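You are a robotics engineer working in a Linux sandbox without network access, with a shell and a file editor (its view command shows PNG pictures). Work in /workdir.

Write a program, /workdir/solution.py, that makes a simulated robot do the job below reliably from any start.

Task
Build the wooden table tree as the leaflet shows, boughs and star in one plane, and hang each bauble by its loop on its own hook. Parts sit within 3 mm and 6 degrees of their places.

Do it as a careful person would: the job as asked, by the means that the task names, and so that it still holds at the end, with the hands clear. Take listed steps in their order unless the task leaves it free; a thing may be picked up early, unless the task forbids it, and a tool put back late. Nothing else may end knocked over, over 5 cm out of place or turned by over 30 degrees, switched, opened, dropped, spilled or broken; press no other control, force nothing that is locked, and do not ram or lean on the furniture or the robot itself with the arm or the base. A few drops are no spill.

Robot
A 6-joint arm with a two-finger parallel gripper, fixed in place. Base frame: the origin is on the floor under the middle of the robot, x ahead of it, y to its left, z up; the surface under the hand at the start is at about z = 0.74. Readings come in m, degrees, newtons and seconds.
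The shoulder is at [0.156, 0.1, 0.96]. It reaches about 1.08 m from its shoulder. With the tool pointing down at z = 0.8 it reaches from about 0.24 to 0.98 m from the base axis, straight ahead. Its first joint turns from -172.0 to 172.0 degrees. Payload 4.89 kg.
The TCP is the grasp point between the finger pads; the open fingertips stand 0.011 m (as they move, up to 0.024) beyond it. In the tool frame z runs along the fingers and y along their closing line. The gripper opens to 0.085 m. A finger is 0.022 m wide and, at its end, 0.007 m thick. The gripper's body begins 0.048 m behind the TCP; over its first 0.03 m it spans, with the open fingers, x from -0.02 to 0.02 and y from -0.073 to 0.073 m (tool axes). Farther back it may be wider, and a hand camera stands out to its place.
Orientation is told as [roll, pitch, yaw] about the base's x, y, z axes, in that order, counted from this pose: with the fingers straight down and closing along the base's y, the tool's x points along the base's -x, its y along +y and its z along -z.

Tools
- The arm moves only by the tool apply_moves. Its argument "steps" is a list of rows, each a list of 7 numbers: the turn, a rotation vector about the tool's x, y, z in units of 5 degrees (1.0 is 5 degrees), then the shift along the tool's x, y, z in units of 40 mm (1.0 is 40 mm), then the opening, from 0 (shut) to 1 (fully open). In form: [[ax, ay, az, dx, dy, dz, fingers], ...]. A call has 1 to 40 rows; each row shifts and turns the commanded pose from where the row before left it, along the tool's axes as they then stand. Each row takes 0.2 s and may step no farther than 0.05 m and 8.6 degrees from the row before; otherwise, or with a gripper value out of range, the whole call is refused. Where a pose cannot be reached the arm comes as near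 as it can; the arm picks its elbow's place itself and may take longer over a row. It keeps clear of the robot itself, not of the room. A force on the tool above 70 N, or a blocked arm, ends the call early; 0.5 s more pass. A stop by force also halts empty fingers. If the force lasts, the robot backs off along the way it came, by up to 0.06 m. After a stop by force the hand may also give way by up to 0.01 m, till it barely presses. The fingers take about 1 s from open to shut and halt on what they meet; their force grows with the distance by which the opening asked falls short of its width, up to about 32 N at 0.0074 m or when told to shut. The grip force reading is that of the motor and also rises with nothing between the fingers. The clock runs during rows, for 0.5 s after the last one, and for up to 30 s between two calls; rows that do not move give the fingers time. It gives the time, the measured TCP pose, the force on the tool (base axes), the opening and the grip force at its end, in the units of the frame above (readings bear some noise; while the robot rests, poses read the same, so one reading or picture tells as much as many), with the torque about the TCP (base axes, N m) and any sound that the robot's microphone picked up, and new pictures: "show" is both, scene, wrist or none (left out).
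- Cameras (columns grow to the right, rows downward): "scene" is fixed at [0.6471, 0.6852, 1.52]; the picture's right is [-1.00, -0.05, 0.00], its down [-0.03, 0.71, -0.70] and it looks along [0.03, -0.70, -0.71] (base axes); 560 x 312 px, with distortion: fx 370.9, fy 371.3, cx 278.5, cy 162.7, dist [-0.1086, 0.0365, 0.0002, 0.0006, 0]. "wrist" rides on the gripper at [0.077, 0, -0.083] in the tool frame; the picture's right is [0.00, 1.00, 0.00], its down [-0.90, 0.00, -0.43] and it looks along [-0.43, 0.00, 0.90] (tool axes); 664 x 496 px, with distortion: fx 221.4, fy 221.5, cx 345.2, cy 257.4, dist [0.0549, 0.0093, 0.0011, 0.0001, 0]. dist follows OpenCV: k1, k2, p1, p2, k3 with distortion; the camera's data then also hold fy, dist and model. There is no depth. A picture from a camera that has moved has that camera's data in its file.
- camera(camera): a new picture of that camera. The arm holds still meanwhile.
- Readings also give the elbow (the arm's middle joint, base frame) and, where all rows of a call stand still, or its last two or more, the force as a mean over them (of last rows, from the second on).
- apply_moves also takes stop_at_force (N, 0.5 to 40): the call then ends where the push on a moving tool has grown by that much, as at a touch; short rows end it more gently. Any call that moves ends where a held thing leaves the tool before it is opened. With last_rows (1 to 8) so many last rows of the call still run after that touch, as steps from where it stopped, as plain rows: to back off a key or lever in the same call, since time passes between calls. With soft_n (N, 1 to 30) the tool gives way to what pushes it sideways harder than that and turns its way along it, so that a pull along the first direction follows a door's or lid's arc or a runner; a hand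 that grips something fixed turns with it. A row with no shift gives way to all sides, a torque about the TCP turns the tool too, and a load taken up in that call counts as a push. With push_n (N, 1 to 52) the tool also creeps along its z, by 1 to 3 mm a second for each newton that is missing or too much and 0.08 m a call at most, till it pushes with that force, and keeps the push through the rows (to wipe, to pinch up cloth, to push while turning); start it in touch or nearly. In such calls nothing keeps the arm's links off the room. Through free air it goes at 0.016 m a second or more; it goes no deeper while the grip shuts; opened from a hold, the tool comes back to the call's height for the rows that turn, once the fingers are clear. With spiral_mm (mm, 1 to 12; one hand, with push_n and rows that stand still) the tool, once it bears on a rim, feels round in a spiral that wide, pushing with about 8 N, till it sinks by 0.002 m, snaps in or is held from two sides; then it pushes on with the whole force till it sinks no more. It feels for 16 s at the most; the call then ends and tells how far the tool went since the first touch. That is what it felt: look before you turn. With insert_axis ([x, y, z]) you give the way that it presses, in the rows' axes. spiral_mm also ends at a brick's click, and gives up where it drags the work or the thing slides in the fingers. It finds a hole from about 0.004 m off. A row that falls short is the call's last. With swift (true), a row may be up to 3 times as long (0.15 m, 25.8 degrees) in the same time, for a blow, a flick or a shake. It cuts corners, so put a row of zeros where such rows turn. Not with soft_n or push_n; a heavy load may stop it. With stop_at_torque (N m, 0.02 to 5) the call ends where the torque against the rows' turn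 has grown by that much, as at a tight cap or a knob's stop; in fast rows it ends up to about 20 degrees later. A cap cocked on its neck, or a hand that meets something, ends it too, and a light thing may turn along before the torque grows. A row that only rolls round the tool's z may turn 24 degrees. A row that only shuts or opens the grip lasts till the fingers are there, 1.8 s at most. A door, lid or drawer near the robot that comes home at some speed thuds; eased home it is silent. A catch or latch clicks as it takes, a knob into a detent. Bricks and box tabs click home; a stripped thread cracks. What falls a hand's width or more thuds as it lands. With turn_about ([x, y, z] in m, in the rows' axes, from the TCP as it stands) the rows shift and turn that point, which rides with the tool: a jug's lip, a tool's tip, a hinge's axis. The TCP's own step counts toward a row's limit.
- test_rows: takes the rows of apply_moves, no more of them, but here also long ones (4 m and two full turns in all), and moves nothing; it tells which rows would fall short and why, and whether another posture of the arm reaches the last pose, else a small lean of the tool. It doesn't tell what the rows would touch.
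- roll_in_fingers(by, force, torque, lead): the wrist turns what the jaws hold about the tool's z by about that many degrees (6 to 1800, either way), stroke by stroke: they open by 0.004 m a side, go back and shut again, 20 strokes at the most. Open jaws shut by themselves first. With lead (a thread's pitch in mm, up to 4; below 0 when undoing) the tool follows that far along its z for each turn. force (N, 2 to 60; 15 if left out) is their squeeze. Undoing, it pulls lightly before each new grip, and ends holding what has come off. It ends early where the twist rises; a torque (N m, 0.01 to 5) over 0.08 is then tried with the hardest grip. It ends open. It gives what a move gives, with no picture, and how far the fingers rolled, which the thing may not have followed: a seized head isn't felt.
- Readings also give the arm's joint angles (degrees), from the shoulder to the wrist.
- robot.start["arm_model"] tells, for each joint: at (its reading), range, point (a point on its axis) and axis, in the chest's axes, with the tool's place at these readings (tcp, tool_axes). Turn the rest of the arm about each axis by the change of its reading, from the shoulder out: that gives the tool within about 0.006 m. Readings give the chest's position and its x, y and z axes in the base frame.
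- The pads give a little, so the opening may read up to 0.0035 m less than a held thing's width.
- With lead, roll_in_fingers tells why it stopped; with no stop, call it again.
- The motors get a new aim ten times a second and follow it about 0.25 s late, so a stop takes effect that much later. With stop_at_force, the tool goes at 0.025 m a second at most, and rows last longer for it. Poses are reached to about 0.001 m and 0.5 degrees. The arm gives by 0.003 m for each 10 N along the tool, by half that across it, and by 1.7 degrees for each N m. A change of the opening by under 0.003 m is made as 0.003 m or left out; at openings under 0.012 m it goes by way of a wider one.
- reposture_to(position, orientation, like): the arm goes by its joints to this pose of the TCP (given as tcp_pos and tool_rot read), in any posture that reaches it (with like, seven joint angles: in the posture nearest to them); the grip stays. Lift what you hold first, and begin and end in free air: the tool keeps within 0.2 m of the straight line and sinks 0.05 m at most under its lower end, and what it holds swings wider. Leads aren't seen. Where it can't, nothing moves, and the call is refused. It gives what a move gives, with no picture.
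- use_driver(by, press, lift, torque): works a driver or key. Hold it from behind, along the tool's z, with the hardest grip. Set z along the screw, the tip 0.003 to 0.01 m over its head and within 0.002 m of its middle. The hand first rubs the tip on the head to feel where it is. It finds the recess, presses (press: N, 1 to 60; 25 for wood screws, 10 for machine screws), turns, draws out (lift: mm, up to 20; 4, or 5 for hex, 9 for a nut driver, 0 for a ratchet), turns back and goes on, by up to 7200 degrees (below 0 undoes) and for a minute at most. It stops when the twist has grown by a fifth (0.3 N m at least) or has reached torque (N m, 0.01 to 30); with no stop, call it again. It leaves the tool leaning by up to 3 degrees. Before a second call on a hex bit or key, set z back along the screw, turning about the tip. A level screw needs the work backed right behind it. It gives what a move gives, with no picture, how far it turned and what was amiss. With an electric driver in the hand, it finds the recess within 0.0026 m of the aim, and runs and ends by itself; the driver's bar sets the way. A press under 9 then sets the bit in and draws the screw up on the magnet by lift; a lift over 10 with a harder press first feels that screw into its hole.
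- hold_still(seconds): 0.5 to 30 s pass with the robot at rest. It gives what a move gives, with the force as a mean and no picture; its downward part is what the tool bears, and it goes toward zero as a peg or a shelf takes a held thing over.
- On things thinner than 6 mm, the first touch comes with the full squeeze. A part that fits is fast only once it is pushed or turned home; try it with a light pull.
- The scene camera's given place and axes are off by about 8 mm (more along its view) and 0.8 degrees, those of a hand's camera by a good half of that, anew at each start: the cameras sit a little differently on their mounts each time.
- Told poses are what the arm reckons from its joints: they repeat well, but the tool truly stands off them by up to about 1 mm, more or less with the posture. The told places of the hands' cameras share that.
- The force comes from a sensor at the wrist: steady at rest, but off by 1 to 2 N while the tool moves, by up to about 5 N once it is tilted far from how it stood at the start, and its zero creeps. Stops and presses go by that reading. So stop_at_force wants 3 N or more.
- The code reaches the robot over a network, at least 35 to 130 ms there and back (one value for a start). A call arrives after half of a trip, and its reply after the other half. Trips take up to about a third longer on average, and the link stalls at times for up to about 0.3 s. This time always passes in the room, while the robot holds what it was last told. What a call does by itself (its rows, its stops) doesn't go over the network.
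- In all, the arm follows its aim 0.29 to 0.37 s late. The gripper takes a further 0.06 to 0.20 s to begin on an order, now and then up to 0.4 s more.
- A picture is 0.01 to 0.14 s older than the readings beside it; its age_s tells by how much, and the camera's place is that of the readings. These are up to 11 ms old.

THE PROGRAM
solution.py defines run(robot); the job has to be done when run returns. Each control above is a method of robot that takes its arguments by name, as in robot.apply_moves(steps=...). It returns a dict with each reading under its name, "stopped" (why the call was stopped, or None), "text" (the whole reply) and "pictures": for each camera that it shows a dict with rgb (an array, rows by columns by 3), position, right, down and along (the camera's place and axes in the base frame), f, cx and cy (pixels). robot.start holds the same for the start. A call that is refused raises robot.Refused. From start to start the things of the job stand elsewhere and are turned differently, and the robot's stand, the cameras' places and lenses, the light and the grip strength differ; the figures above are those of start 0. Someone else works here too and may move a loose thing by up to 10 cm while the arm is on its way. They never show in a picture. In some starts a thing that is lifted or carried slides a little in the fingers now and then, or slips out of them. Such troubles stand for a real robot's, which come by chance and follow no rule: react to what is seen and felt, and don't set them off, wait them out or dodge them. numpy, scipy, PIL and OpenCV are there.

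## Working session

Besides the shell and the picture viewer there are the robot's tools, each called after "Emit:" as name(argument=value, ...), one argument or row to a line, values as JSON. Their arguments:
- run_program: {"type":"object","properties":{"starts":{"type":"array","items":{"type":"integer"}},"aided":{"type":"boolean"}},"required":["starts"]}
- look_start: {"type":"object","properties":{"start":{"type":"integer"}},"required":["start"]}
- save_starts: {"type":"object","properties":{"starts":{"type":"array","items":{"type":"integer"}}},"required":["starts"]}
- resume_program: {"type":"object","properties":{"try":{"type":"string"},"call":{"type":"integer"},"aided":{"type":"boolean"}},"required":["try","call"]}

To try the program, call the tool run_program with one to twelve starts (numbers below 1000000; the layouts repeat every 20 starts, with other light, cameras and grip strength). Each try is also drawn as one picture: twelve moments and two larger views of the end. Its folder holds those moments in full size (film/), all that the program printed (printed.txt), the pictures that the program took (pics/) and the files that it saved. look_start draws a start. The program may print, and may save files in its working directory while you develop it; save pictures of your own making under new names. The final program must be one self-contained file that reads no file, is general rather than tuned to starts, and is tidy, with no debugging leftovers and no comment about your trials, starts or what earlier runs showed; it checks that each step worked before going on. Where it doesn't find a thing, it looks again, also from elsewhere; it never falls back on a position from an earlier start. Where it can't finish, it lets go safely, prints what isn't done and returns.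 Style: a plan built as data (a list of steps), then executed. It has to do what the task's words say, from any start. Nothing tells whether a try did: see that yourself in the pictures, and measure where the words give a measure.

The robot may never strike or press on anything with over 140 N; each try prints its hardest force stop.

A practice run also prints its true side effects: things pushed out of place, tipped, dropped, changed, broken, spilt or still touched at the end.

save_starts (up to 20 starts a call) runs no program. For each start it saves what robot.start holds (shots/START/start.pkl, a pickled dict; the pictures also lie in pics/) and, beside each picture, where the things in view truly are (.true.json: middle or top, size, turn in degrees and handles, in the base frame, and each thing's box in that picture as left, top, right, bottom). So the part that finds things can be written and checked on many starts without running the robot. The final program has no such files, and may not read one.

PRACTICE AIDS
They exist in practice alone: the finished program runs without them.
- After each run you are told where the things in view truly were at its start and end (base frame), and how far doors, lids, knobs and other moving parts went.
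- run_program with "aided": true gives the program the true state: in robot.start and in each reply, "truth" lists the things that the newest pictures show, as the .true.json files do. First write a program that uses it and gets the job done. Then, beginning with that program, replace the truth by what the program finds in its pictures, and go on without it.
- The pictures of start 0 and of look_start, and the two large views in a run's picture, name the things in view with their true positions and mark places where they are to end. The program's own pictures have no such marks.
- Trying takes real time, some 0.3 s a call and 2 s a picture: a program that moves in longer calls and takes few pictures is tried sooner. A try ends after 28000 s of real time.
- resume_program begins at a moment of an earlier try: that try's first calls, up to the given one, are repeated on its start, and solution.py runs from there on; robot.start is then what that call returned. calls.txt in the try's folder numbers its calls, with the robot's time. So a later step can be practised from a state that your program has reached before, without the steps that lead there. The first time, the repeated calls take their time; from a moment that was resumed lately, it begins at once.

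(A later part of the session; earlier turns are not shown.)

```bash
cd /workdir && cat src/c_vision.py src/d_calibration.py
```

```text
# ---------------------------------------------------------------- pictures, and fitting shapes to them

GAMMA = 2.2


class View:
    """A picture with its camera; mount is the correction to the camera's told pose."""

    def __init__(self, picture, mount=None, tool=None, gap=None):
        self.image = picture["rgb"].astype(np.float32)
        self.light = (self.image / 255) ** GAMMA
        self.size = np.array(self.image.shape[1::-1])
        u, _, vt = np.linalg.svd(np.array([picture[axis] for axis in ("right", "down", "along")], float).T)
        self.told = pose(picture["position"])
        self.told[:3, :3] = u @ vt
        self.camera = self.told if mount is None else self.told @ mount
        self.focal = np.array([picture["f"], picture.get("fy", picture["f"])], float)
        self.middle = np.array([picture["cx"], picture["cy"]], float)
        self.lens = np.array(picture.get("dist", np.zeros(5)), float)
        self.tool = tool
        self.blockers = [] if tool is None else [(hand_shape(round(gap, 3)), tool)]

    @property
    def eye(self):
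        return self.camera[:3, 3]

    def edges(self):
        """For each pixel the squared colour slopes, from which the slope in any direction follows."""
        down, right = np.gradient(cv2.GaussianBlur(self.image, (0, 0), 0.7), axis=(0, 1))
        return cv2.GaussianBlur(np.dstack([(right * right).sum(2), (right * down).sum(2), (down * down).sum(2)]), (0, 0), 0.8)

    def behind(self, *blockers):
        """This view with more (shape, pose) pairs in the way."""
        view = copy.copy(self)
        view.blockers = self.blockers + list(blockers)
        return view

    def from_tool(self):
        """This view in the tool frame."""
        view, back = copy.copy(self), inverse(self.tool)
        view.camera, view.blockers = back @ self.camera, [(shape, back @ T) for shape, T in self.blockers]
        return view

    def foreseen(self, tool, gap):
        """A view that tells what would be in sight with the hand at another pose and opening."""
        view = copy.copy(self)
        view.camera, view.tool = tool @ inverse(self.tool) @ self.camera, tool
        view.blockers = [(hand_shape(round(gap, 3)), tool)]
        return view

    def project(self, points):
        q = (np.asarray(points, float) - self.eye) @ self.camera[:3, :3]
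        x, y = np.moveaxis(np.clip(q[..., :2] / np.maximum(q[..., 2:], 1e-6), -2, 2), -1, 0)
        k1, k2, p1, p2, k3 = self.lens
        r = x * x + y * y
        gain = 1 + r * (k1 + r * (k2 + r * k3))
        bent = [x * gain + 2 * p1 * x * y + p2 * (r + 2 * x * x), y * gain + p1 * (r + 2 * y * y) + 2 * p2 * x * y]
        return np.stack(bent, -1) * self.focal + self.middle

    def rays(self, pixels):
        matrix = np.array([[self.focal[0], 0, self.middle[0]], [0, self.focal[1], self.middle[1]], [0, 0, 1]])
        flat = cv2.undistortPointsIter(np.asarray(pixels, float).reshape(-1, 1, 2), matrix, self.lens,
                                       None, None, (3, 30, 1e-7)).reshape(-1, 2)
        return unit(np.c_[flat, np.ones(len(flat))] @ self.camera[:3, :3].T)

    def at_height(self, pixels, z):
        rays = self.rays(pixels)
        return self.eye + rays * ((z - self.eye[2]) / np.minimum(rays[:, 2], -1e-3))[:, None]

    def frames(self, points, border=4):
        pixels = self.project(points)
        ahead = (np.asarray(points) - self.eye) @ self.camera[:3, 2] > 0.01
        return ahead & np.all((pixels >= border) & (pixels <= self.size - 1 - border), -1)

    def sees(self, points, border=4):
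        seen = self.frames(points, border)
        for shape, T in self.blockers:
            back = inverse(T)
            seen[seen] = ~shape.hides(carry(back, points[seen]), carry(back, self.eye))
        return seen

    def colours(self, pixels, image=None, how=cv2.INTER_CUBIC):
        """The colours at an array of pixels, rows by columns by 2."""
        grid = np.clip(pixels, -10, 5000).astype(np.float32)
        return cv2.remap(self.image if image is None else image, grid[..., 0], grid[..., 1], how,
                         borderMode=cv2.BORDER_REPLICATE)


def marks_in_sight(view, shape, T):
    """The shape's marks that the view shows clear of each other: indices, pixels, normals and weights."""
    points = carry(T, shape.points)
    index = np.flatnonzero(view.sees(points) & ~shape.hides(shape.points, carry(inverse(T), view.eye)))
    pixels = view.project(points[index])
    along = view.project(points[index] + shape.tangents[index] @ T[:3, :3].T * MM) - pixels
    normals = unit(along[:, ::-1] * (1, -1))
    keep = norm(along) > 0.15
    if len(index) > 1:
        i, j = cKDTree(pixels).query_pairs(5.0, output_type="ndarray").T
        gap = np.abs(np.sum((pixels[i] - pixels[j]) * normals[i], 1))
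        crowded = ((shape.lines[index[i]] != shape.lines[index[j]]) & (gap > 0.6) & (gap < 2.6)
                   & (np.abs(np.sum(normals[i] * normals[j], 1)) > 0.9))
        keep[i[crowded]] = keep[j[crowded]] = False
    return index[keep], pixels[keep], normals[keep], np.minimum(norm(along)[keep], 1.0)


def contrast(view, image, pixels, normals, widths, offsets):
    """At these offsets across each mark: the size of the colour step, or how a wire of that half width stands out."""
    spots = pixels[:, None] + offsets[..., None] * normals[:, None]
    along = normals[:, None, ::-1] * (1, -1)

    def band(across):
        centre = spots + across[:, None, None] * normals[:, None]
        return sum(view.colours(centre + k * along, image) for k in (-1, 0, 1)) / 3

    wire = widths > 0
    half = np.where(wire, widths + 1.3, 0.6)
    left, right = band(-half), band(half)
    size = norm(right - left)
    if wire.any():
        core = (band(widths * 0.5) + band(-widths * 0.5)) / 2
        size[wire] = np.sqrt(np.maximum(np.sum((core - left) * (core - right), 2), 0))[wire]
    return size


def find_edges(view, pixels, normals, widths, reach):
    """The offset and strength of the likeliest edge near each mark.

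    It is placed in linear light, because there the lens's blur does not shift it to the dark side.
    """
    offsets = np.arange(-reach - 0.5, reach + 0.51, 0.5)
    size = contrast(view, view.image, pixels, normals, widths, offsets[None])
    middle = size[:, 1:-1]
    peaks = (middle >= size[:, :-2]) & (middle >= size[:, 2:])
    merit = peaks * np.sqrt(middle) * np.exp(-0.5 * (offsets[1:-1] / reach) ** 2)
    rows, best = np.arange(len(pixels)), merit.argmax(1) + 1
    near = offsets[best, None] + np.arange(-3, 4) * 0.5
    linear = contrast(view, view.light, pixels, normals, widths, near)
    top = linear[:, 1:-1].argmax(1) + 1
    a, b, c = (linear[rows, top + k] for k in (-1, 0, 1))
    fine = np.clip(0.5 * (a - c) / np.minimum(a - 2 * b + c, -1e-9), -1, 1)
    return near[rows, top] + 0.5 * fine, np.where(merit.max(1) > 0, size[rows, best], 0)


@dataclasses.dataclass
class Fit:
    """A fitted pose, and the share of marks that the pictures bear out."""
    pose: np.ndarray
    support: float = 0.0


def matches(view, shape, T, reach):
    """Marks of the shape, where the view shows them, the normals there, weights, and whether each is distinct."""
    shape = shape.seen_from(carry(inverse(T), view.eye))
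    index, pixels, normals, weights = marks_in_sight(view, shape, T)
    if len(index) == 0:
        return None
    widths = shape.radii[index] * view.focal[0] / norm(carry(T, shape.points[index]) - view.eye)
    offsets, strength = find_edges(view, pixels, normals, widths, reach)
    trust = weights * strength ** 2 / (strength ** 2 + 12.0 ** 2) * np.where(widths > 0, 0.3, 1.0)
    return (shape.points[index], pixels + offsets[:, None] * normals, normals, trust,
            weights * shape.says(index), strength > 5)


def fit(shape, T, views, slack, reaches=(6, 4, 3, 2, 2), about=None):
    """Moves a pose till the shape's marks lie on the pictures' edges.

    slack tells how far it may be off: mm along and degrees about the axes of a frame, by default the shape's own.
    """
    slack = np.array(slack, float)
    free = np.flatnonzero(slack)
    frame = T if about is None else about
    local = inverse(frame) @ T

    def moved(x):
        step = np.zeros(6)
        step[free] = x
        return frame @ pose(step[:3] * MM, step[3:]) @ local

    def misses(x):
        now = moved(x)
        return np.concatenate([np.sum((view.project(carry(now, m[0])) - m[1]) * m[2], 1) for view, m in found])

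    x = np.zeros(len(free))
    for reach in reaches:
        found = [(view, m) for view in views if (m := matches(view, shape, moved(x), reach))]
        if sum(len(m[0]) for _, m in found) < 8:
            return Fit(T)
        trust, weights, distinct = (np.concatenate([m[k] for _, m in found]) for k in (3, 4, 5))
        miss = misses(x)
        slopes = np.stack([(misses(x + 0.01 * e) - miss) / 0.01 for e in np.eye(len(free))], 1)
        step = np.zeros(len(free))
        for scale in np.geomspace(reach * 0.6, reach * 0.25, 6):
            weight = trust / (1 + ((miss + slopes @ step) / scale) ** 2) ** 2
            stiffness = slopes.T @ (slopes * weight[:, None]) + np.diag(slack[free] ** -2.0)
            step = -np.linalg.solve(stiffness, slopes.T @ (weight * miss) + x / slack[free] ** 2)
        x = x + step
    return Fit(moved(x), np.average(distinct & (np.abs(misses(x)) < 0.8), weights=weights))


def best_fit(shape, starts, *arguments, **options):
    return max((fit(shape, T, *arguments, **options) for T in starts), key=lambda found: found.support)


def scan(shape, starts, views, spans, about=None, count=8):
    """From grids of poses round the starts, those where the marks lie best on edges; spans is ordered as a fit's slack."""
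    grid = np.stack(np.meshgrid(*(np.atleast_1d(span) for span in spans), indexing="ij"), -1)
    steps = np.tile(np.eye(4), (grid[..., 0].size, 1, 1))
    steps[:, :3, :3] = Rotation.from_rotvec(grid.reshape(-1, 6)[:, 3:], degrees=True).as_matrix()
    steps[:, :3, 3] = grid.reshape(-1, 6)[:, :3] * MM
    peaks = []
    for T in starts:
        frame = T if about is None else about
        poses, scores = frame @ steps @ inverse(frame) @ T, np.zeros(len(steps))
        for view in views:
            outline = shape.seen_from(carry(inverse(T), view.eye))
            index, _, normals, weights = (column[::2] for column in marks_in_sight(view, outline, T))
            if len(index):
                points = (poses[:, :3, :3] @ outline.points[index].T + poses[:, :3, 3:]).swapaxes(1, 2)
                tensor = view.colours(view.project(points), view.edges, cv2.INTER_LINEAR)
                x, y = normals.T
                slope = np.sqrt(np.abs(np.sum(tensor * np.c_[x * x, 2 * x * y, y * y], 2)))
                scores += (slope / (slope + 5) - 0.35) @ (weights * outline.says(index))
        tops = scores >= maximum_filter(scores.reshape(grid.shape[:-1]), 3).ravel()
        peaks += zip(scores[tops], poses[tops])
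    return [T for _, T in heapq.nlargest(count, peaks, key=lambda peak: peak[0])]


# ---------------------------------------------------------------- how the hand camera sits on its mount

def features(view):
    grey = cv2.cvtColor(view.image.astype(np.uint8), cv2.COLOR_RGB2GRAY)
    spots, marks = cv2.SIFT_create(contrastThreshold=0.02, enable_precise_upscale=True).detectAndCompute(grey, None)
    if len(spots) < 2:
        return np.zeros((0, 3)), marks
    rays = view.rays([spot.pt for spot in spots])
    keep = (np.array([spot.size for spot in spots]) < 9) & view.sees(view.eye + 0.5 * rays)
    return rays[keep] @ view.camera[:3, :3], marks[keep]


def calibrate(views):
    """The mount under which rays to the same spot from different views meet, and those spots."""
    found, pairs, rays = [features(view) for view in views], [], []
    for (i, (rays_i, marks_i)), (j, (rays_j, marks_j)) in itertools.combinations(enumerate(found), 2):
        if min(len(rays_i), len(rays_j)) > 1 and norm(views[i].eye - views[j].eye) > 0.03:
            for best, second in cv2.BFMatcher().knnMatch(marks_i, marks_j, k=2):
                if best.distance < 0.7 * second.distance:
                    pairs.append((i, j))
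                    rays.append((rays_i[best.queryIdx], rays_j[best.trainIdx]))
    if len(pairs) < 50:
        raise Trouble("the pictures have too little in common to check the camera")
    pairs, rays, told = np.array(pairs), np.array(rays), np.array([view.told for view in views])

    def sights(x):
        cameras = (told @ pose(x[:3] * MM, x[3:]))[pairs]
        return cameras[:, :, :3, 3], np.einsum("nkij,nkj->nki", cameras[:, :, :3, :3], rays)

    def misses(x):
        eyes, ways = sights(x)
        normals = np.cross(unit(eyes[:, 1] - eyes[:, 0])[:, None], ways)
        miss = np.sum(normals[:, 0] * ways[:, 1], 1) / norm(normals.reshape(-1, 6))
        return np.r_[miss * views[0].focal[0], x / (40, 40, 40, 4, 4, 4)]

    x = np.zeros(6)
    for scale in (2.0, 0.6, 0.3):
        solved = least_squares(misses, x, loss="cauchy", f_scale=scale)
        x = solved.x
    eyes, ways = sights(x)
    across = np.cross(ways[:, 0], ways[:, 1])
    depth = np.sum(np.cross(eyes[:, 1] - eyes[:, 0], ways[:, 1]) * across, 1) / norm(across) ** 2
    sound = (np.abs(solved.fun[:-6]) < 0.6) & (depth > 0) & (norm(across) > 0.1)
    return pose(x[:3] * MM, x[3:]), (eyes[:, 0] + depth[:, None] * ways[:, 0])[sound]
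```

```bash
cd /workdir && cat src/d_finding.py src/e_room.py src/f_arm.py
```

```text
# ---------------------------------------------------------------- finding things on the table

CELL = 3 * MM


def likeness(view, colour):
    """How much each pixel has of a colour, from 0 to 1."""
    red, green, blue = np.moveaxis(cv2.GaussianBlur(view.image, (0, 0), 0.8), 2, 0)
    total = red + green + blue + 30
    if colour in ("dark", "brown"):
        measure = (0.9 - total / cv2.medianBlur((total / 4).astype(np.uint8), 61).clip(1) / 4) / 0.4
        measure *= (colour == "dark") | ((red > 1.2 * green) & (red < 2.4 * green))
    elif colour == "silver":
        measure = (blue / total - cv2.medianBlur((blue / total * 400).astype(np.uint8), 61) / 400) / 0.05
        measure *= (blue < red + 10) & (green < red + 10)
    else:
        measure = {"green": (green - red + 0.02 * total) / 0.08, "red": (red - 1.8 * green) / 0.15,
                   "blue": (blue - red + 0.04 * total) / 0.12,
                   "gold": np.minimum(green - 1.8 * blue, 3 * green - 1.5 * red) / 0.1}[colour] / total
    return np.clip(measure, 0, 1).astype(np.float32)


def in_sight(view, height):
    """For each pixel, whether nothing known stands between the camera and this height."""
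    pixels = np.stack(np.meshgrid(*(np.arange(2, side, 4) for side in view.size)), 2)
    clear = view.sees(view.at_height(pixels, height), border=0).reshape(pixels.shape[:2])
    return cv2.resize(cv2.erode(clear.astype(np.float32), np.ones((3, 3))), tuple(view.size))


def stencil(length, width, yaw):
    """Weighs what lies in a rectangle against what lies round it."""
    steps = np.arange(-round(length / 2 / CELL) - 6, round(length / 2 / CELL) + 7) * CELL
    along, across = np.moveaxis(np.abs(carry(upright((0, 0, 0), -yaw), np.dstack(np.meshgrid(steps, steps, [0])))), 2, 0)[:2]
    inside = (along <= length / 2) & (across <= width / 2)
    beyond = np.maximum(along - length / 2, across - width / 2)
    around = (beyond > 4 * MM) & (beyond < 15 * MM)
    kernel = inside / inside.sum() - around / around.sum()
    if length > 3 * width:
        ends = around & (across <= width / 2)
        kernel -= 0.5 * ends / ends.sum()
    return kernel.astype(np.float32)


def spots(views, colour, heights, length, width, around, reach):
    """Where the views agree on a patch of this colour and size at these heights: (score, x, y, yaw), best first."""
    steps = np.arange(-reach, reach, CELL)
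    x, y = np.meshgrid(around[0] + steps, around[1] + steps)
    total, count = np.zeros(x.shape, np.float32), np.zeros(x.shape, np.float32)
    for view in views:
        picture = np.dstack([likeness(view, colour), in_sight(view, min(heights))])
        for height in heights:
            points = np.dstack([x, y, np.full(x.shape, height)])
            like, clear = np.moveaxis(view.colours(view.project(points), picture, cv2.INTER_LINEAR), 2, 0)
            weight = clear * view.frames(points) / len(heights)
            total += like * weight
            count += weight
    plan = total / (count + 0.2)
    yaws = np.arange(0, 180, 6) if length > 1.5 * width else [0]
    scores = np.array([cv2.filter2D(plan, -1, stencil(length, width, yaw)) for yaw in yaws])
    best = scores.max(0)
    peaks = np.argwhere((best >= cv2.dilate(best, np.ones((11, 11), np.uint8))) & (best > 0.08))
    return sorted(((best[i, j], x[i, j], y[i, j], yaws[scores[:, i, j].argmax()]) for i, j in peaks), reverse=True)


@dataclasses.dataclass(frozen=True)
class Kind:
    """A sort of part. It shows its colour at some heights over its origin, in a patch of some length and width."""
    shape: Shape
    colour: str
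    heights: tuple
    patch: tuple
    turns: tuple = (0,)  # the yaws to try beside the patch's own
    period: int = 180  # the turn after which it looks the same
    width: float = 0.0  # between the fingers
    merit: float = 1.35  # what colour and edges must add up to
    slack: tuple = (5, 5, 0.3, 0, 0, 5)  # how far off it may stand once it has been found
    middle: float = 0.0  # the height of its middle over its origin
    fallen_patch: tuple = ()
    rests: tuple = ()  # how it may lie after a fall, a long patch along x: a tilt, and a spin about its own z


def find(kind, views, around, reach, level, tries=5, sure=True):
    """The likeliest thing of a kind that stands at this level near a place, or None; sure tells if the camera is checked."""
    best, best_merit = None, kind.merit
    patches = spots(views, kind.colour, level + np.array(kind.heights), *kind.patch, around, reach)
    for score, x, y, yaw in patches[:tries]:
        for turn in kind.turns:
            found = fit(kind.shape, upright((x, y, level), yaw + turn), views, (8, 8, 0 if sure else 6, 0, 0, 15))
            if found.support + score > best_merit:
                best, best_merit = found.pose, found.support + score
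    return best


def sightings(kind, views, levels, around, reach):
    """Where a fallen thing of a kind may lie, best first: poses on the surface under it, with x along its patch."""
    found = [(score, upright((x, y, level), yaw)) for level in levels
             for score, x, y, yaw in spots(views, kind.colour, [level + 0.015], *kind.fallen_patch, around, reach)]
    distinct = []
    for score, T in sorted(found, key=lambda sighting: -sighting[0]):
        if score > 0.2 and all(apart(T, other)[0] > 0.05 for other in distinct):
            distinct.append(T)
    return distinct


def fit_fallen(kind, views, spot):
    """How a thing of a kind lies at a spot where it has been sighted."""
    shape, middle = kind.shape, shifted(spot, 0.015 * Z)
    yaws = (0, 180) if kind.fallen_patch[0] > 1.5 * kind.fallen_patch[1] else range(0, 360, 15)
    starts = [resting(shape, middle @ pose(turn=yaw * Z) @ pose(turn=tilt) @ pose(-kind.middle * Z, spin * Z), spot[2, 3])
              for yaw in yaws for tilt, spin in kind.rests]
    spans = (np.arange(-12, 13, 3), np.arange(-6, 7, 2), np.arange(-3, 16, 3), 0, np.arange(-10, 11, 5), (-4, 0, 4))
    if shape.ball:
        ball = best_fit(BALL, scan(BALL, [middle], views, (*spans[:3], 0, 0, 0)), views, (3, 3, 3, 0, 0, 0)).pose
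        starts, spans = [shifted(T, (ball - T)[:3, 3]) for T in starts], np.zeros(6)
    return best_fit(shape, scan(shape, starts, views, spans, middle, 16), views, (3, 3, 3, 10, 10, 10), (4, 3, 2, 2), middle)


def find_leaflet(points, foot):
    """The middle of the leaflet's front edge, from spots in space of which most are print on it."""
    points = points[(np.abs(points[:, 2] - TABLE - 0.14) < 0.13) & (norm(points[:, :2] - foot[:2]) < 0.6)]
    setback = (points[:, 2] - TABLE) * math.tan(math.radians(LEAFLET_LEAN))
    most, best = 30, None
    for yaw in range(360):
        ahead = points @ heading(yaw + 90) - setback
        near = np.abs(ahead[:, None] - ahead[::max(1, len(ahead) // 40)]) < 0.004
        if near.size and near.sum(0).max() > most:
            on = near[:, near.sum(0).argmax()]
            ends = np.percentile(points[on] @ heading(yaw), (1, 99))
            most, best = on.sum(), upright(ends.mean() * heading(yaw) + ahead[on].mean() * heading(yaw + 90) + TABLE * Z, yaw)
    return best


def find_board(views, around, reach):
    """The board under which the coloured things stand as they are packed; the star is at its +y end."""
    seen = {colour: np.array(spots(views, colour, [TABLE + height], size, size, around, reach)[:10]).reshape(-1, 4)
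            for colour, height, size in (("red", 0.036, 0.022), ("blue", 0.036, 0.022), ("gold", 0.07, 0.02))}
    slots = [(seen[colour], np.array([x, y, 0.0])) for colour, x, y in PACKING if colour in seen and len(seen[colour])]
    best, best_merit = None, 1.5
    for (seen_a, a), (seen_b, b) in itertools.combinations(slots, 2):
        for p, q in itertools.product(seen_a[:, 1:3], seen_b[:, 1:3]):
            if abs(norm(q - p) - norm(b - a)) < 0.008:
                board = upright((*p, TABLE), azimuth(q - p) - azimuth(b - a)) @ pose(-a)
                merit = sum(np.max(them[:, 0] * np.exp(-(norm(them[:, 1:3] - carry(board, slot)[:2]) / 0.01) ** 2))
                            for them, slot in slots)
                if merit > best_merit:
                    best, best_merit = board, merit
    return None if best is None else fit(BOARD, best, views, (4, 4, 0, 0, 0, 3)).pose


# ---------------------------------------------------------------- where the arm can go

SHOULDER = np.array([0.06, 0.0, 0.96])  # on the first joint's axis
UPPER_ARM, FOREARM, SIDE_STEP, WRIST_LINK, HAND_LENGTH = 0.425, 0.392, 0.134, 0.1, 0.242
JOINT_LOW = np.array([-106.5, -90, 11, -63, 22, -171])  # the first keeps the forearm off the stand's mast
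JOINT_HIGH = np.array([168, 110, 155, 245, 145, 171])
JOINT_SPARE = np.array([0.5, 2, 3, 3, 3, 8])  # what a plan leaves for corrections
MAST = (20, -13)  # with the first joint above and the second below these, the elbow meets the mast
WRIST_NEAREST = 0.26  # to the first joint's axis
LINK_SIZES = np.array([(62, 62, 260), (52, 60, 52), (52, 52, 70)]) * MM
CLUTTER = 0.11  # how high the things stand that the job has no use for
ROOMY = 0.03  # gaps wider than this are not worked out


def bearing(place):
    return azimuth(place - SHOULDER)


def posture(poses):
    """For each tool pose: the joint angles, and the poses of the forearm and the two wrist housings."""
    x, y, z, place = np.moveaxis(poses[:, :3], 2, 0)
    wrist = place - HAND_LENGTH * z - SHOULDER
    swing = np.arctan2(wrist[:, 1], wrist[:, 0]) - np.arcsin(np.minimum(SIDE_STEP / norm(wrist[:, :2]), 1))
    out = np.c_[np.cos(swing), np.sin(swing), 0 * swing]
    side = np.cross(Z, out)
    link = unit(np.cross(z, side))
    end = wrist - WRIST_LINK * link - SIDE_STEP * side
    bend = np.arccos(np.clip((norm(end) ** 2 - UPPER_ARM ** 2 - FOREARM ** 2) / (2 * UPPER_ARM * FOREARM), -1, 1))
    lift = (np.arctan2(np.sum(end * out, 1), end[:, 2])
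            - np.arctan2(FOREARM * np.sin(bend), UPPER_ARM + FOREARM * np.cos(bend)))
    elbow = UPPER_ARM * (np.sin(lift)[:, None] * out + np.cos(lift)[:, None] * Z)
    joints = np.c_[swing, lift, bend, lift + bend - np.arctan2(-link[:, 2], np.sum(link * out, 1)),
                   np.arccos(np.sum(z * side, 1)), np.arctan2(np.sum(y * link, 1), -np.sum(x * link, 1))]
    links = np.tile(np.eye(4), (len(poses), 3, 1, 1))
    for i, (middle, along) in enumerate((((elbow + end) / 2, unit(end - elbow)),
                                         (end + 0.09 * side, link), (end + SIDE_STEP * side, link))):
        links[:, i, :3] = np.stack([np.cross(side, along), side, along, SHOULDER + middle], 2)
    return np.degrees(joints), links


def separation(A, a, B, b):
    """A lower bound for the gaps between pairs of boxes with these poses and half sizes."""
    u, v = A[:, :3, :3], B[:, :3, :3]
    rows_u, rows_v = u.swapaxes(1, 2), v.swapaxes(1, 2)
    crossed = np.cross(rows_u[:, :, None], rows_v[:, None]).reshape(-1, 9, 3)
    axes = np.concatenate([rows_u, rows_v, unit(crossed)], 1)
    between_middles = np.abs(axes @ (A - B)[:, :3, 3:])
    return (between_middles - np.abs(axes @ u) @ a[..., None] - np.abs(axes @ v) @ b[..., None]).max((1, 2))


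class Room:
    """Tells how near the arm, the hand and its load come to a list of (shape, pose) pairs."""

    def __init__(self, things, spare=0.0):
        self.low, self.high = JOINT_LOW + spare * JOINT_SPARE, JOINT_HIGH - spare * JOINT_SPARE
        self.boxes = np.array([T @ box for shape, T in things for box, _ in shape.bulk])
        self.sizes = np.array([size for shape, _ in things for _, size in shape.bulk])

    def gaps(self, poses, gap, load=None):
        """The narrowest gap at each tool pose; below zero where the arm cannot take it."""
        poses = np.array(poses)
        joints, links = posture(poses)
        bulk = hand_shape(round(gap, 3)).bulk + ([(load[1] @ box, size) for box, size in load[0].bulk] if load else [])
        boxes = np.concatenate([links, poses[:, None] @ np.array([box for box, _ in bulk])], 1)
        sizes = np.r_[LINK_SIZES, [size for _, size in bulk]]
        offsets = np.einsum("pmoi,oij->pmoj", boxes[:, :, None, :3, 3] - self.boxes[:, :3, 3], self.boxes[:, :3, :3])
        rough = norm(np.maximum(np.abs(offsets) - self.sizes, 0)) - norm(sizes)[:, None]
        p, m, o = np.nonzero(rough < ROOMY)
        leeway = np.c_[joints - self.low, self.high - joints, np.maximum(MAST[0] - joints[:, 0], joints[:, 1] - MAST[1])]
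        wrists = norm((poses[:, :3, 3] - HAND_LENGTH * poses[:, :3, 2] - SHOULDER)[:, :2])
        gaps = np.minimum(np.minimum(leeway.min(1) * 0.01, wrists - WRIST_NEAREST), ROOMY)
        np.minimum.at(gaps, p, separation(boxes[p, m], sizes[m], self.boxes[o], self.sizes[o]))
        return gaps


def line(A, B, stride=0.02, turn=6.0):
    """Poses from A straight to B, turning the way round that the wrist allows."""
    joints, _ = posture(np.array([A, B]))
    swivel = np.diff(joints[:, 0] - joints[:, 5])[0]
    distance, angle = apart(A, B)
    swivel *= angle > 45 or abs(swivel) > 180
    rest = turn_of(upright((0, 0, 0), -swivel) @ B @ inverse(A))
    count = max(1, math.ceil(max(distance / stride, (abs(swivel) + norm(rest)) / turn)))
    shares = np.arange(1, count + 1)[:, None] / count
    poses = np.tile(A, (count, 1, 1))
    turns = Rotation.from_rotvec(shares * swivel * Z, degrees=True) * Rotation.from_rotvec(shares * rest, degrees=True)
    poses[:, :3, :3] = turns.as_matrix() @ A[:3, :3]
    poses[:, :3, 3] += shares * (B - A)[:3, 3]
    return poses


def path(*stops, stride=0.02):
    return np.concatenate([stops[:1]] + [line(A, B, stride) for A, B in zip(stops, stops[1:])])


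def waypoints(end):
    """Poses by way of which to get to or from a pose, each with whether it is close to being straight above it."""
    outward = (end[:3, 3] - SHOULDER) * (1, 1, 0)
    bases = [end, end @ pose((0, 0, -0.06))] + [shifted(end, 0.05 * heading(yaw_of(end) + turn)) for turn in (0, 90, 180, 270)]
    bases += [shifted(end, -0.5 * max(norm(outward) - 0.5, 0.1) * unit(outward))]
    bases += [upright(SHOULDER, turn) @ pose(-SHOULDER) @ shifted(end, 0.55 * unit(outward) - outward) for turn in (0, -25, 25)]
    return [(shifted(base, (z - base[2, 3]) * Z), norm((base - end)[:2, 3]) < 0.07) for base in bases
            for z in [base[2, 3]] + [z for z in (0.91, 0.96, 1.03, 1.1, 1.17) if z > base[2, 3] + 0.02]]


def route(things, start, goal, gap, load):
    """The stops of a short and roomy way between two tool poses, or None.

    Low down it only rises from the start and sinks to the goal, since not all on the table is known.
    """
    room, lofty = Room(things), Room(things + [(TABLETOP, pose((0, 0, TABLE + CLUTTER)))])
    nodes, columns = [start, goal], [0, 1]
    for column, end in enumerate((start, goal)):
        for node, above in waypoints(end)[1:]:
            nodes.append(node)
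            columns.append(column if above else None)
    gaps, places = room.gaps(nodes, gap, load), np.array(nodes)[:, :3, 3]
    usable = np.flatnonzero(np.where(np.equal(columns, None), lofty.gaps(nodes, gap, load), gaps) > min(*gaps[:2], 4 * MM) - MM)

    def tightness(i, j):
        """The detour that it is worth to avoid this leg."""
        poses = line(nodes[i], nodes[j])
        wanted = np.min([gaps[k] - MM + 0.1 * np.maximum(norm(poses[:, :3, 3] - places[k]) - 0.06, 0) for k in (0, 1)], 0)
        distance, angle = apart(nodes[i], nodes[j])
        low = columns[i] == columns[j] is not None or (distance < 0.12 and angle < 20 and j == 1)
        found = (room if low else lofty).gaps(poses, gap, load)
        if np.any(found < np.minimum(wanted, 4 * MM)):
            return math.inf
        return 30 * max(np.max(np.minimum(wanted, 0.025) - found), 0)

    queue, reached = [(0.0, 0.0, True, [0])], set()
    while queue and gaps[1] > 0:
        estimate, length, checked, way = heapq.heappop(queue)
        if way[-1] in reached:
            continue
        if not checked:
            extra = tightness(*way[-2:])
            if extra < math.inf:
                heapq.heappush(queue, (estimate + extra, length + extra, True, way))
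        elif way[-1] == 1:
            return [nodes[i] for i in way[1:]]
        else:
            reached.add(way[-1])
            for i in usable:
                further = length + 0.03 + norm(places[i] - places[way[-1]])
                heapq.heappush(queue, (further + 1.3 * norm(places[i] - places[1]), further, False, way + [i]))
    return None


# ---------------------------------------------------------------- moving

FULLY_OPEN = 0.085
TOUCH = 3.5  # newtons


class Arm:
    """The robot's calls, in terms of poses; view is the hand camera's latest picture."""

    def __init__(self, robot):
        self.robot, self.mount, self.opening = robot, np.eye(4), FULLY_OPEN
        self.read(robot.start)

    def read(self, reply):
        self.reply, self.gap = reply, reply["finger_gap"]
        self.stopped = reply["stopped"] or next((key for key in reply if key.startswith("out of reach")), None)
        self.pose = pose(reply["tcp_pos"])
        turn = Rotation.from_euler("xyz", reply["tool_rot"], degrees=True)
        self.pose[:3, :3] = turn.as_matrix() @ np.diag([-1.0, 1.0, -1.0])
        if "wrist" in reply.get("pictures", {}):
            self.view = View(reply["pictures"]["wrist"], self.mount, self.pose, self.gap)

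    @property
    def opening_now(self):
        """The gap that the fingers have or are about to have."""
        return self.opening or self.gap

    def move(self, *stops, stride=0.04, rest=0, show=None, **options):
        """Goes straight from stop to stop, then rests for some rows; tells whether nothing stopped it."""
        poses = [self.pose]
        for stop in stops:
            poses += [poses[-1]] * (len(poses) > 1) + list(line(poses[-1], stop, stride, turn=8.0))
        poses += [poses[-1]] * rest
        steps = [inverse(A) @ B for A, B in zip(poses, poses[1:])]
        rows = [[*(turn_of(step) / 5).tolist(), *(step[:3, 3] / 0.04).tolist(), self.opening / FULLY_OPEN]
                for step in steps]
        for first in range(0, len(rows), 40):
            if show and first + 40 >= len(rows):
                options["show"] = show
            self.read(self.robot.apply_moves(steps=rows[first:first + 40], **options))
            if self.stopped:
                return False
        return True

    def go(self, *stops, **options):
        """A move through free air."""
        if not self.move(*stops, **options):
            raise Trouble(self.stopped)

    def feel(self, *stops, stride, force=TOUCH, **options):
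        """A move that ends at a touch; tells whether it got all the way."""
        if not self.move(*stops, stride=stride, stop_at_force=force, **options) and "force" not in self.stopped:
            raise Trouble(self.stopped)
        return not self.stopped

    def look(self, *stops, stride=0.04):
        self.go(*stops, stride=stride, rest=2, show="wrist")
        return self.view

    def fingers(self, opening):
        self.opening = opening
        self.move(rest=2)
```

```bash
cd /workdir && cat src/g_plan.py src/h_bench.py
```

```text
# ---------------------------------------------------------------- the plan

BOUGH_HALVES = {"long bough": 112, "medium bough": 80, "short bough": 48}
BAUBLE_BOUGHS = {"red": "long bough", "silver": "medium bough", "blue": "short bough"}
HANGING = HOOK[1][1] * MM + 1.9 * MM - LOOP_RADIUS - LOOP_HEIGHT  # a hung ball's height over its bough's underside

KINDS = {
    "foot": Kind(FOOT, "dark", (FOOT_HEIGHT,), (0.018, 0.018), (0, 45), 90, merit=1.5),
    "trunk": Kind(TRUNK, "brown", (0.035, 0.055, 0.085, 0.115, 0.145), (0.014, 0.014), (0, 30, 60), 90, 0.016, 1.05,
                  slack=(4, 4, 0, 0.7, 0.7, 5), middle=0.13, fallen_patch=(0.26, 0.014), rests=((92 * Y, 0),)),
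    "star": Kind(STAR, "gold", (0.04, 0.05), (0.04, 0.014), (0, -25, 25), 180, 0.014, 1.25,
                 slack=(5, 5, 0.4, 0.5, 0.5, 6), middle=0.04, fallen_patch=(0.034, 0.034), rests=((90 * X, 0),)),
    **{name: Kind(bough_shape(half, hole), "green", (0.017,), (2 * half * MM, BOUGH_WIDTH), width=BOUGH_WIDTH,
                  middle=0.017, fallen_patch=(2 * half * MM, BOUGH_WIDTH), rests=((0 * X, 0), (90 * X, 0), (180 * X, 0)))
       for (name, half), hole in zip(BOUGH_HALVES.items(), (16.8, 12.8, 8.8))},
    **{f"{colour} bauble {number}": Kind(BAUBLE, colour, (0.0,), (0.022, 0.022), (0, 60, 120), 180, 0.028, 1.0,
                                         slack=(4, 4, 0.7, 4, 4, 15), fallen_patch=(0.022, 0.022),
                                         rests=tuple((tilt * Y, spin) for tilt in (10, 35, 60, 85, 110) for spin in (0, 60, 120)))
       for colour in BAUBLE_BOUGHS for number in (1, 2)},
}


@dataclasses.dataclass(frozen=True)
class Step:
    """Bring a part to a place in the frame of what takes it: "seat" it, "hang" it or "lay" it back."""
    action: str
    part: str
    onto: str
    place: tuple
    top: float = 0.0  # the height in that frame above which it is free
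    mouth: float = 0.0  # the height from which on it is a close fit
    yaw: float = 0.0


PLAN = [
    Step("seat", "trunk", "foot", (0, 0, FOOT_FLOOR), FOOT_HEIGHT, FOOT_HEIGHT),
    Step("seat", "long bough", "trunk", (0, 0, 82 * MM), TRUNK_HEIGHT, 146 * MM),
    Step("seat", "medium bough", "trunk", (0, 0, 146 * MM), TRUNK_HEIGHT, 210 * MM),
    Step("seat", "short bough", "trunk", (0, 0, 210 * MM), TRUNK_HEIGHT, TRUNK_HEIGHT),
    Step("seat", "star", "trunk", (0, 0, 210 * MM + BOUGH_HEIGHT), TRUNK_HEIGHT, TRUNK_HEIGHT),
] + [
    Step("hang", f"{colour} bauble {number}", bough, (side * (BOUGH_HALVES[bough] + HOOK[1][0]) * MM, 0, HANGING))
    for colour, bough in BAUBLE_BOUGHS.items() for number, side in ((1, 1), (2, -1))
]


# ---------------------------------------------------------------- how to hold a part and bring it to its place

PADS = 12 * MM * Z  # the middle of the finger pads in the tool frame
PAD_HALF = 11 * MM
FALLEN = 20  # a part that tilts by more than this does not stand


@dataclasses.dataclass(frozen=True)
class Grip:
    """A way to hold a part: the tool's pose in the part's frame, and the width between the fingers."""
    cost: float
    tool: np.ndarray
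    width: float


def pinching(point, yaw, lean, depth, width):
    """The tool pose that has a point well between the pads, and the fingertips no more than a depth below it."""
    inset = depth / (abs(math.sin(math.radians(lean))) + math.cos(math.radians(lean)))
    return tool_pose(point, yaw, lean) @ pose((np.sign(lean) * (inset - PAD_HALF), 0, inset - finger_reach(width)))


def standing_grips(kind):
    """(cost, tool pose in the part's frame) with the fingers closing along the part's y."""
    if kind.shape is TRUNK:
        return [((lean - 48) / 15, tool_pose((0, 0, 0.115), 0, lean)) for lean in (48, 56, 64)]
    if kind.shape is STAR:
        return [(abs(lean - 25) / 20, tool_pose((0, 0, 0.056), 0, lean)) for lean in (0, 12, 25, 37, 48)]
    ways = []
    for lean, back, roll in itertools.product(range(10, 56, 5), np.arange(0, 0.3 * kind.patch[0], 0.008), (0, -10, 10, -18, 18)):
        tips = pose((-back, 0, (2.5 + 0.5 * abs(roll)) * MM + PAD_HALF * math.sin(math.radians(lean))), roll * X)
        ways.append((abs(lean - 28) / 25 + (back / 0.04) ** 2 + abs(roll) / 5,
                     tips @ tool_pose((0, 0, 0), 0, lean) @ pose(-finger_reach(kind.width) * Z)))
    return ways


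def fallen_grips(kind, T):
    """(cost, tool pose, width) for a wooden part that has fallen over.

    Trunk and star are taken so that the hand can stand them up. A bough is taken high, to be tipped back.
    """
    if kind.shape is TRUNK or kind.shape is STAR:
        height, depth, width = (0.115, 6 * MM, kind.width) if kind.shape is TRUNK else (STAR_ARMS, 5 * MM, STAR_SPAN)
        return [(abs(lean + 38) / 15, pinching(carry(T, height * Z), azimuth(T[:3, 2]), lean, depth, width), width)
                for lean in range(-46, -13, 8)]
    width, height = (BOUGH_HEIGHT, BOUGH_WIDTH) if tilt_of(T) < 135 else (BOUGH_WIDTH, BOUGH_HEIGHT)
    top = carry(T, kind.middle * Z) + height / 2 * Z
    return [(0.0, pinching(top, yaw_of(T) + turn, 0, 7 * MM, width), width) for turn in (0, 180)]


def bauble_grips(kind, T):
    """(cost, tool pose, width); best is a hand that leans ahead under the loop, and looks through it."""
    ways, standing = [], tilt_of(T) < 60
    ideals = [T @ tool_pose((0, 0, 0), yaw, 28) for yaw in (0, 180)]
    for yaw, lean in itertools.product(range(0, 360, 15), range(10, 56, 5) if standing else range(-55, 26, 10)):
        tool = pinching(T[:3, 3], yaw_of(T) + yaw, lean, BALL_RADIUS - BALL_SUNK - 1.5 * MM, kind.width)
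        if abs(T[:3, 2] @ tool[:3, 1]) < 0.45:
            ways.append((min(apart(tool, ideal)[1] for ideal in ideals) / 15, tool, kind.width))
    return ways


def grips(kind, T):
    """The ways to take a part that is at a pose."""
    if kind.shape is BAUBLE:
        ways = bauble_grips(kind, T)
    elif tilt_of(T) > FALLEN:
        ways = fallen_grips(kind, T)
    else:
        ways = [(cost, T @ pose(turn=yaw * Z) @ tool, kind.width)
                for cost, tool in standing_grips(kind) for yaw in range(0, 360, kind.period)]
    return [Grip(cost + awkwardness(tool), inverse(T) @ tool, width) for cost, tool, width in ways]


def awkwardness(tools):
    """A small cost that favours a hand which faces away from the robot."""
    return 0.05 * (1 + np.sum(unit(tools[..., :2, 0]) * unit(tools[..., :2, 3] - SHOULDER[:2]), -1))


def squared(kind, held):
    """A part's pose in the tool frame once the fingers have pressed it straight between them."""
    if kind.shape is not BAUBLE:
        across = held[:3, np.abs(held[1, :3]).argmax()]
        held = pose(PADS, np.degrees(np.cross(across, np.sign(across[1]) * Y))) @ pose(-PADS) @ held
    return shifted(held, -carry(held, kind.middle * Z)[1] * Y)


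@functools.cache
def attitudes(step):
    """The ways a part may come to its place: their costs, and its poses in the frame of what takes it."""
    kind, home = KINDS[step.part], upright(step.place, step.yaw)
    if step.action == "hang":
        ways = [((yaw / 16) ** 2 + (pitch / 14) ** 2 + (roll / 18) ** 2,
                 home @ pose(LOOP_HEIGHT * Z, (side + yaw) * Z) @ pose(turn=roll * X) @ pose(turn=pitch * Y) @ pose(-LOOP_HEIGHT * Z))
                for side in (0, 180) for yaw in range(-36, 37, 12) for pitch in range(-20, 21, 10) for roll in range(-32, 33, 8)]
    elif step.action == "lay" and kind.shape is BAUBLE:
        ways = [(abs(wrap(yaw, 180)) / 45 + tilt / 8 + lift / 3, home @ pose(lift * MM * Z, tilt * heading(axis)) @ pose(turn=yaw * Z))
                for yaw in range(0, 360, 15) for lift in (2, 6) for tilt in (0, 12, 24, 36) for axis in range(0, 360, 45 if tilt else 360)]
    elif step.action == "lay" and step.part in BOUGH_HALVES:
        ways = [(abs(wrap(yaw, 180)) / 45 + math.hypot(x, y) / 0.05 + abs(roll) / 30 + lift / 6,
                 resting(kind.shape, home @ upright((x, y, 0), yaw) @ pose(turn=roll * X), lift * MM))
                for yaw in range(0, 360, 20) for x, y in itertools.product((-0.06, 0, 0.06), repeat=2)
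                for roll in (0, -32, 32, -135, 135) for lift in (1, 6)]
    else:
        ways = [(0.0, home @ pose(turn=yaw * Z)) for yaw in range(0, 360, kind.period)]
    return tuple(np.array(column) for column in zip(*ways))


def lead_in(step, attitude):
    """The part's poses from in front of its place into it, in the frame of what takes it."""
    if step.action != "hang":
        return [shifted(attitude, (step.top + 0.03 - step.place[2]) * Z), attitude]
    out = np.sign(step.place[0]) * X
    run, rise = (np.array(HOOK[2]) - HOOK[1]) * MM
    at_tip = shifted(attitude, run * out + (rise + LOOP_RADIUS - 1.9 * MM) * Z)
    threaded = shifted(attitude, -2 * MM * out + (LOOP_RADIUS - 1.4 * MM) * Z)
    return [shifted(at_tip, 0.02 * out + 2 * MM * Z), at_tip, threaded, shifted(attitude, -2 * MM * out + 1.5 * MM * Z)]


def backed_off(tool):
    return tool @ pose((0, 0, -0.06))


def hover(grasp, kind):
    """Where the open hand waits before it closes in on a part."""
    return backed_off(grasp) if kind.shape is TRUNK or grasp[2, 0] > 0.05 else shifted(grasp, 0.05 * Z)


def opening_for(kind, width):
    return width + (0.014 if kind.shape is BAUBLE else 0.02)


def release_for(step, width):
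    return width + 0.005 if step.action == "lay" else opening_for(KINDS[step.part], width)


def best_way(step, things, holds):
    """The cheapest (cost, grip, attitude) that is clear from the pick-up to the retreat, or None.

    things maps names to (shape, pose); if the part is not among them, it is in the hand already.
    """
    kind, frame, in_hand = KINDS[step.part], things[step.onto][1], step.part not in things
    room = Room([thing for name, thing in things.items() if name != step.part], 0.4 if in_hand else 1.0)
    beside = Room([thing for name, thing in things.items() if name not in (step.part, step.onto)])
    costs, arrivals = attitudes(step)
    tools = np.array([hold.tool if in_hand else inverse(squared(kind, inverse(hold.tool))) for hold in holds])
    ends = frame @ arrivals @ tools[:, None]

    @functools.cache
    def can_take(j):
        grasp = things[step.part][1] @ holds[j].tool
        return (room.gaps(path(hover(grasp, kind), grasp), opening_for(kind, holds[j].width)).min() > MM / 2
                and room.gaps(path(grasp, shifted(grasp, 0.05 * Z)), holds[j].width).min() > MM / 2)

    @functools.cache
    def can_end(j):
        return room.gaps(ends[j], holds[j].width) > MM

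    def can_bring(j, k, pivot=0):
        tool, width = tools[j] @ pose(PADS, pivot * Y) @ pose(-PADS), holds[j].width
        way = path(*[frame @ T @ tool for T in lead_in(step, arrivals[k])])
        return (room.gaps(path(way[-1], backed_off(way[-1])), release_for(step, width)).min() > MM
                and room.gaps(way, width).min() > MM
                and beside.gaps(pose(3 * MM * Z) @ way, width, (kind.shape, inverse(tool))).min() > MM)

    totals = np.array([hold.cost for hold in holds])[:, None] + costs + awkwardness(ends)
    best = None
    for j, k in zip(*np.unravel_index(np.argsort(totals, None), totals.shape)):
        if best and totals[j, k] > best[0]:
            break
        if (in_hand or can_take(j)) and can_end(j)[k] and can_bring(j, k):
            # it counts against a grip if it would not do after the part has swung a little in the fingers
            tight = step.action == "seat" and not in_hand and not (can_bring(j, k, -9) and can_bring(j, k, 9))
            if not best or totals[j, k] + tight < best[0]:
                best = totals[j, k] + tight, holds[j], arrivals[k]
    return best


# ---------------------------------------------------------------- what is where

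SEEN = 0.62  # the share of a thing's edges that the pictures must bear out
LOOKOUT = 1.15  # a height well above everything on the table
FOOT_VIEWS = ((-0.03, -0.14, 1.10, -50, 10), (-0.08, 0, 1.12, 25, 25), (0.03, 0.18, 1.12, -30, 15))
LEAFLET_VIEWS = ((-0.03, 0.13, 1.08, 0, 0), (-0.03, -0.13, 1.08, 0, 0), (-0.03, -0.12, 1.07, 65, 20), (-0.07, 0, 1.07, 0, 30),
                 (-0.03, 0.12, 1.07, -65, 20), (0, 0, 1.09, 100, -10), (0, 0, 1.09, -90, -10))  # ahead, left, z, yaw, lean
SIDES = (-50, 0, 50, -90, 90, 25, -25)  # from where to look at a place, in the order of choice


def is_seen(shape, found):
    return found.support > SEEN - 0.08 * (shape is BAUBLE)


class Bench:
    """Keeps track of the things on the table and in the hand, and moves the hand among them."""

    def __init__(self, robot):
        self.arm = Arm(robot)
        self.things = {"table": (TABLETOP, pose((0, 0, TABLE)))}
        self.carriers = collections.defaultdict(lambda: "table")  # what each thing rests on
        self.load = None  # the shape in the hand, with its pose in the tool frame

    def where(self, name):
        return self.things[name][1]

    def note(self, name, T, carrier="table"):
        self.things[name], self.carriers[name] = (KINDS[name].shape, T), carrier

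    def put(self, name, T):
        """Notes a new pose for a thing, and takes along what rests on it."""
        change = T @ inverse(self.where(name))
        self.things[name] = (self.things[name][0], T)
        for other in self.things:
            if self.carriers[other] == name:
                self.put(other, change @ self.where(other))

    def base_of(self, name):
        return name if self.carriers[name] == "table" else self.base_of(self.carriers[name])

    def others(self, *names):
        return [thing for name, thing in self.things.items() if name not in names]

    def is_clear(self, *stops, margin=2 * MM):
        return Room(self.others()).gaps(path(*stops), self.arm.opening_now, self.load).min() > margin

    def way_to(self, goal, margin=0.0):
        if self.is_clear(goal, margin=margin):
            return route(self.others(), self.arm.pose, goal, self.arm.opening_now, self.load)

    def clear_way_to(self, goal):
        stops = self.way_to(goal)
        if stops is None:
            raise Trouble("there is no clear way")
        return stops

    def glances(self, middle, *asides):
        """Goes to a pose and takes pictures from beside it, as far as there is room."""
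        stops, views = self.clear_way_to(middle), []
        for aside in asides:
            spots = [middle @ pose(aside * share * Y) for share in (1, 0.7, -1, 0.4)]
            views.append(self.arm.look(*stops, next((spot for spot in spots if self.is_clear(middle, spot)), middle)))
            stops = []
        return views

    def peeks(self, middle, name, point):
        """Pictures from both sides of a pose, from where most of a thing shows round a point on it."""
        shape, T = self.things[name]

        def outlook(tool):
            view, = self.screened([self.arm.view.foreseen(tool, self.arm.opening_now)], name)
            index, _, _, weights = marks_in_sight(view, shape, T)
            return weights @ np.exp(-norm(shape.points[index] - point) / 0.04)

        views = []
        for side in (1, -1):
            spots = [shifted(middle @ pose((0, side * aside, -back)), up * Z)
                     for aside in (0.045, 0.02) for back in (0, 0.03) for up in (0, 0.03, 0.06)]
            stops = next(filter(None, (self.way_to(spot, 0.006) for spot in sorted(spots, key=outlook, reverse=True))), None)
            if stops:
                views.append(self.arm.look(*stops))
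        return views or self.glances(middle, 0.0)

    def views_from(self, frame, table):
        views = []
        for ahead, left, z, yaw, lean in table:
            stops = self.way_to(frame @ tool_pose((ahead, left, z - frame[2, 3]), yaw, lean), 0.015)
            if stops:
                views.append(self.arm.look(*stops))
        return views

    def views_round(self, place, distance=0.28, sides=SIDES):
        """Pictures of a place from the first three of these sides that the arm can get to."""
        views = []
        for side in sides:
            goals = (tool_pose(place, bearing(place) + side, lean) @ pose((-0.05, 0, -distance - extra))
                     for extra in (0, 0.06, 0.12) for lean in (25, 10, 40))
            stops = len(views) < 3 and next(filter(None, (self.way_to(goal, 0.02) for goal in goals)), None)
            if stops:
                views.append(self.arm.look(*stops))
        return views

    def screened(self, views, *names):
        """The views with all but the named things in the way."""
        return [view.behind(*self.others(*names), *([(self.load[0], view.tool @ self.load[1])] if self.load else []))
                for view in views]

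    def measure(self, name, views, slack, turns=(0,), height=0.0):
        """Fits a thing to the views near where it is thought to be; tells whether it is there.

        The slack is about a point at some height in the thing.
        """
        shape, T = self.things[name]
        about = upright(carry(T, height * Z), yaw_of(T))
        found = best_fit(shape, [T @ pose(turn=turn * Z) for turn in turns], self.screened(views, name), slack, about=about)
        if is_seen(shape, found):
            self.put(name, found.pose)
        return is_seen(shape, found)

    def follow(self, name):
        """Looks for a thing that has been shifted with all it stands on; tells whether it was found."""
        base = self.base_of(name)
        T, group = self.where(base), [other for other in self.things if self.base_of(other) == base]
        whole = joined([(shape, inverse(T) @ P) for shape, P in map(self.things.get, group) if shape is not BAUBLE])
        views = self.screened(self.views_round(carry(T, whole.points[:, 2].max() / 2 * Z)), *group)
        shifts, about = np.arange(-114, 115, 3), upright(T[:3, 3], yaw_of(T))
        starts = [about @ pose(turn=turn * Z) @ inverse(about) @ T for turn in range(-20, 21, 5)]
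        found = best_fit(whole, [T] + scan(whole, starts, views, (shifts, shifts, 0, 0, 0, 0), about, 16), views, (4, 4, 0.5, 0, 0, 4))
        if is_seen(whole, found) and not is_near(T, found.pose, 2 * MM, 1.5):
            self.put(base, found.pose)
        return is_seen(whole, found)

    def find_fallen(self, name, around):
        """Looks for a part that lies loose near a place, and notes it; tells whether it was found."""
        kind, levels = KINDS[name], TABLE + np.array([0, BOARD_HEIGHT, FOOT_HEIGHT])
        length = kind.fallen_patch[0]
        for spot in sightings(kind, self.screened(self.views_round(np.r_[around[:2], TABLE])), levels, around, 0.35)[:3]:
            views = self.screened(self.views_round(spot[:3, 3], 0.08 + length / 2))
            for closer in sightings(kind, views, levels, spot[:3, 3], 0.05 + length / 2)[:1]:
                found = fit_fallen(kind, views, closer)
                if found.support > SEEN:
                    self.note(name, found.pose)
                    return True
        return False

    def survey(self):
        """Finds the foot, checks the camera's mount on the leaflet's print, and finds the other things."""
        arm = self.arm
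        scene, views = View(arm.reply["pictures"]["scene"]), [arm.view]
        arm.opening = 0.05
        arm.move(shifted(arm.pose, (LOOKOUT - arm.pose[2, 3]) * Z))
        for swing in (0, 25, 50, 75, 10, -25, -50, -75):
            yaw = bearing(scene.at_height([scene.middle], TABLE)[0]) + swing
            views += self.views_from(upright(SHOULDER, yaw), [(0.47, 0, LOOKOUT, 0, 10)])
            foot = find(KINDS["foot"], views[-1:], SHOULDER + 0.55 * heading(yaw), 0.45, TABLE, sure=False)
            if foot is not None:
                break
        else:
            raise Trouble("the foot is nowhere to be seen")
        centre = np.r_[foot[:2, 3], TABLE]
        overview = [views[-1]] + self.views_from(upright(centre, bearing(centre)), FOOT_VIEWS)
        views += overview[1:]
        for sides in ((), (-60, 0, 60), (-100, 100, 30)):
            views += self.views_round(centre, 0.36, sides)
            leaflet = find_leaflet(calibrate(views)[1], centre)
            if leaflet is not None:
                break
        else:
            raise Trouble("the leaflet is nowhere to be seen")
        self.things["leaflet"] = (LEAFLET, leaflet)
        views += self.views_from(leaflet @ pose(turn=90 * Z), LEAFLET_VIEWS)
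        arm.mount, points = calibrate(views)
        for view in views:
            view.camera = view.told @ arm.mount
        if (leaflet := find_leaflet(points, centre)) is not None:
            self.things["leaflet"] = (LEAFLET, leaflet)
        for name in ("foot", "trunk", *BOUGH_HALVES, "board"):
            looks = itertools.chain([overview], (self.views_round(centre, 0.32, sides) for sides in (SIDES, SIDES[3:])))
            if not any(self.recognise(name, views, centre) for views in looks):
                raise Trouble(f"the {name} is nowhere to be seen")

    def recognise(self, name, views, around, reach=0.55):
        """Looks through the views for a thing as it is laid out, and notes it with all that comes with it."""
        if name == "board":
            T = find_board(views, around, reach)
        else:
            T = find(KINDS[name], views, around, reach, TABLE + HOLDER_FLOOR * (name == "trunk"), 8)
        if T is None:
            return False
        if name == "board":
            self.things[name] = (BOARD, T)
            for colour, x, y in PACKING:
                part = "star" if colour == "gold" else f"{colour} bauble {1 + (x > 0)}"
                self.note(part, T @ pose((x, y, BOARD_HEIGHT + (BALL_RADIUS - BALL_SUNK) * (part != "star"))), name)
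        elif name == "trunk":
            self.things["holder"] = (HOLDER, shifted(T, -HOLDER_FLOOR * Z))
            self.note(name, T, "holder")
        else:
            self.note(name, T)
        return True
```

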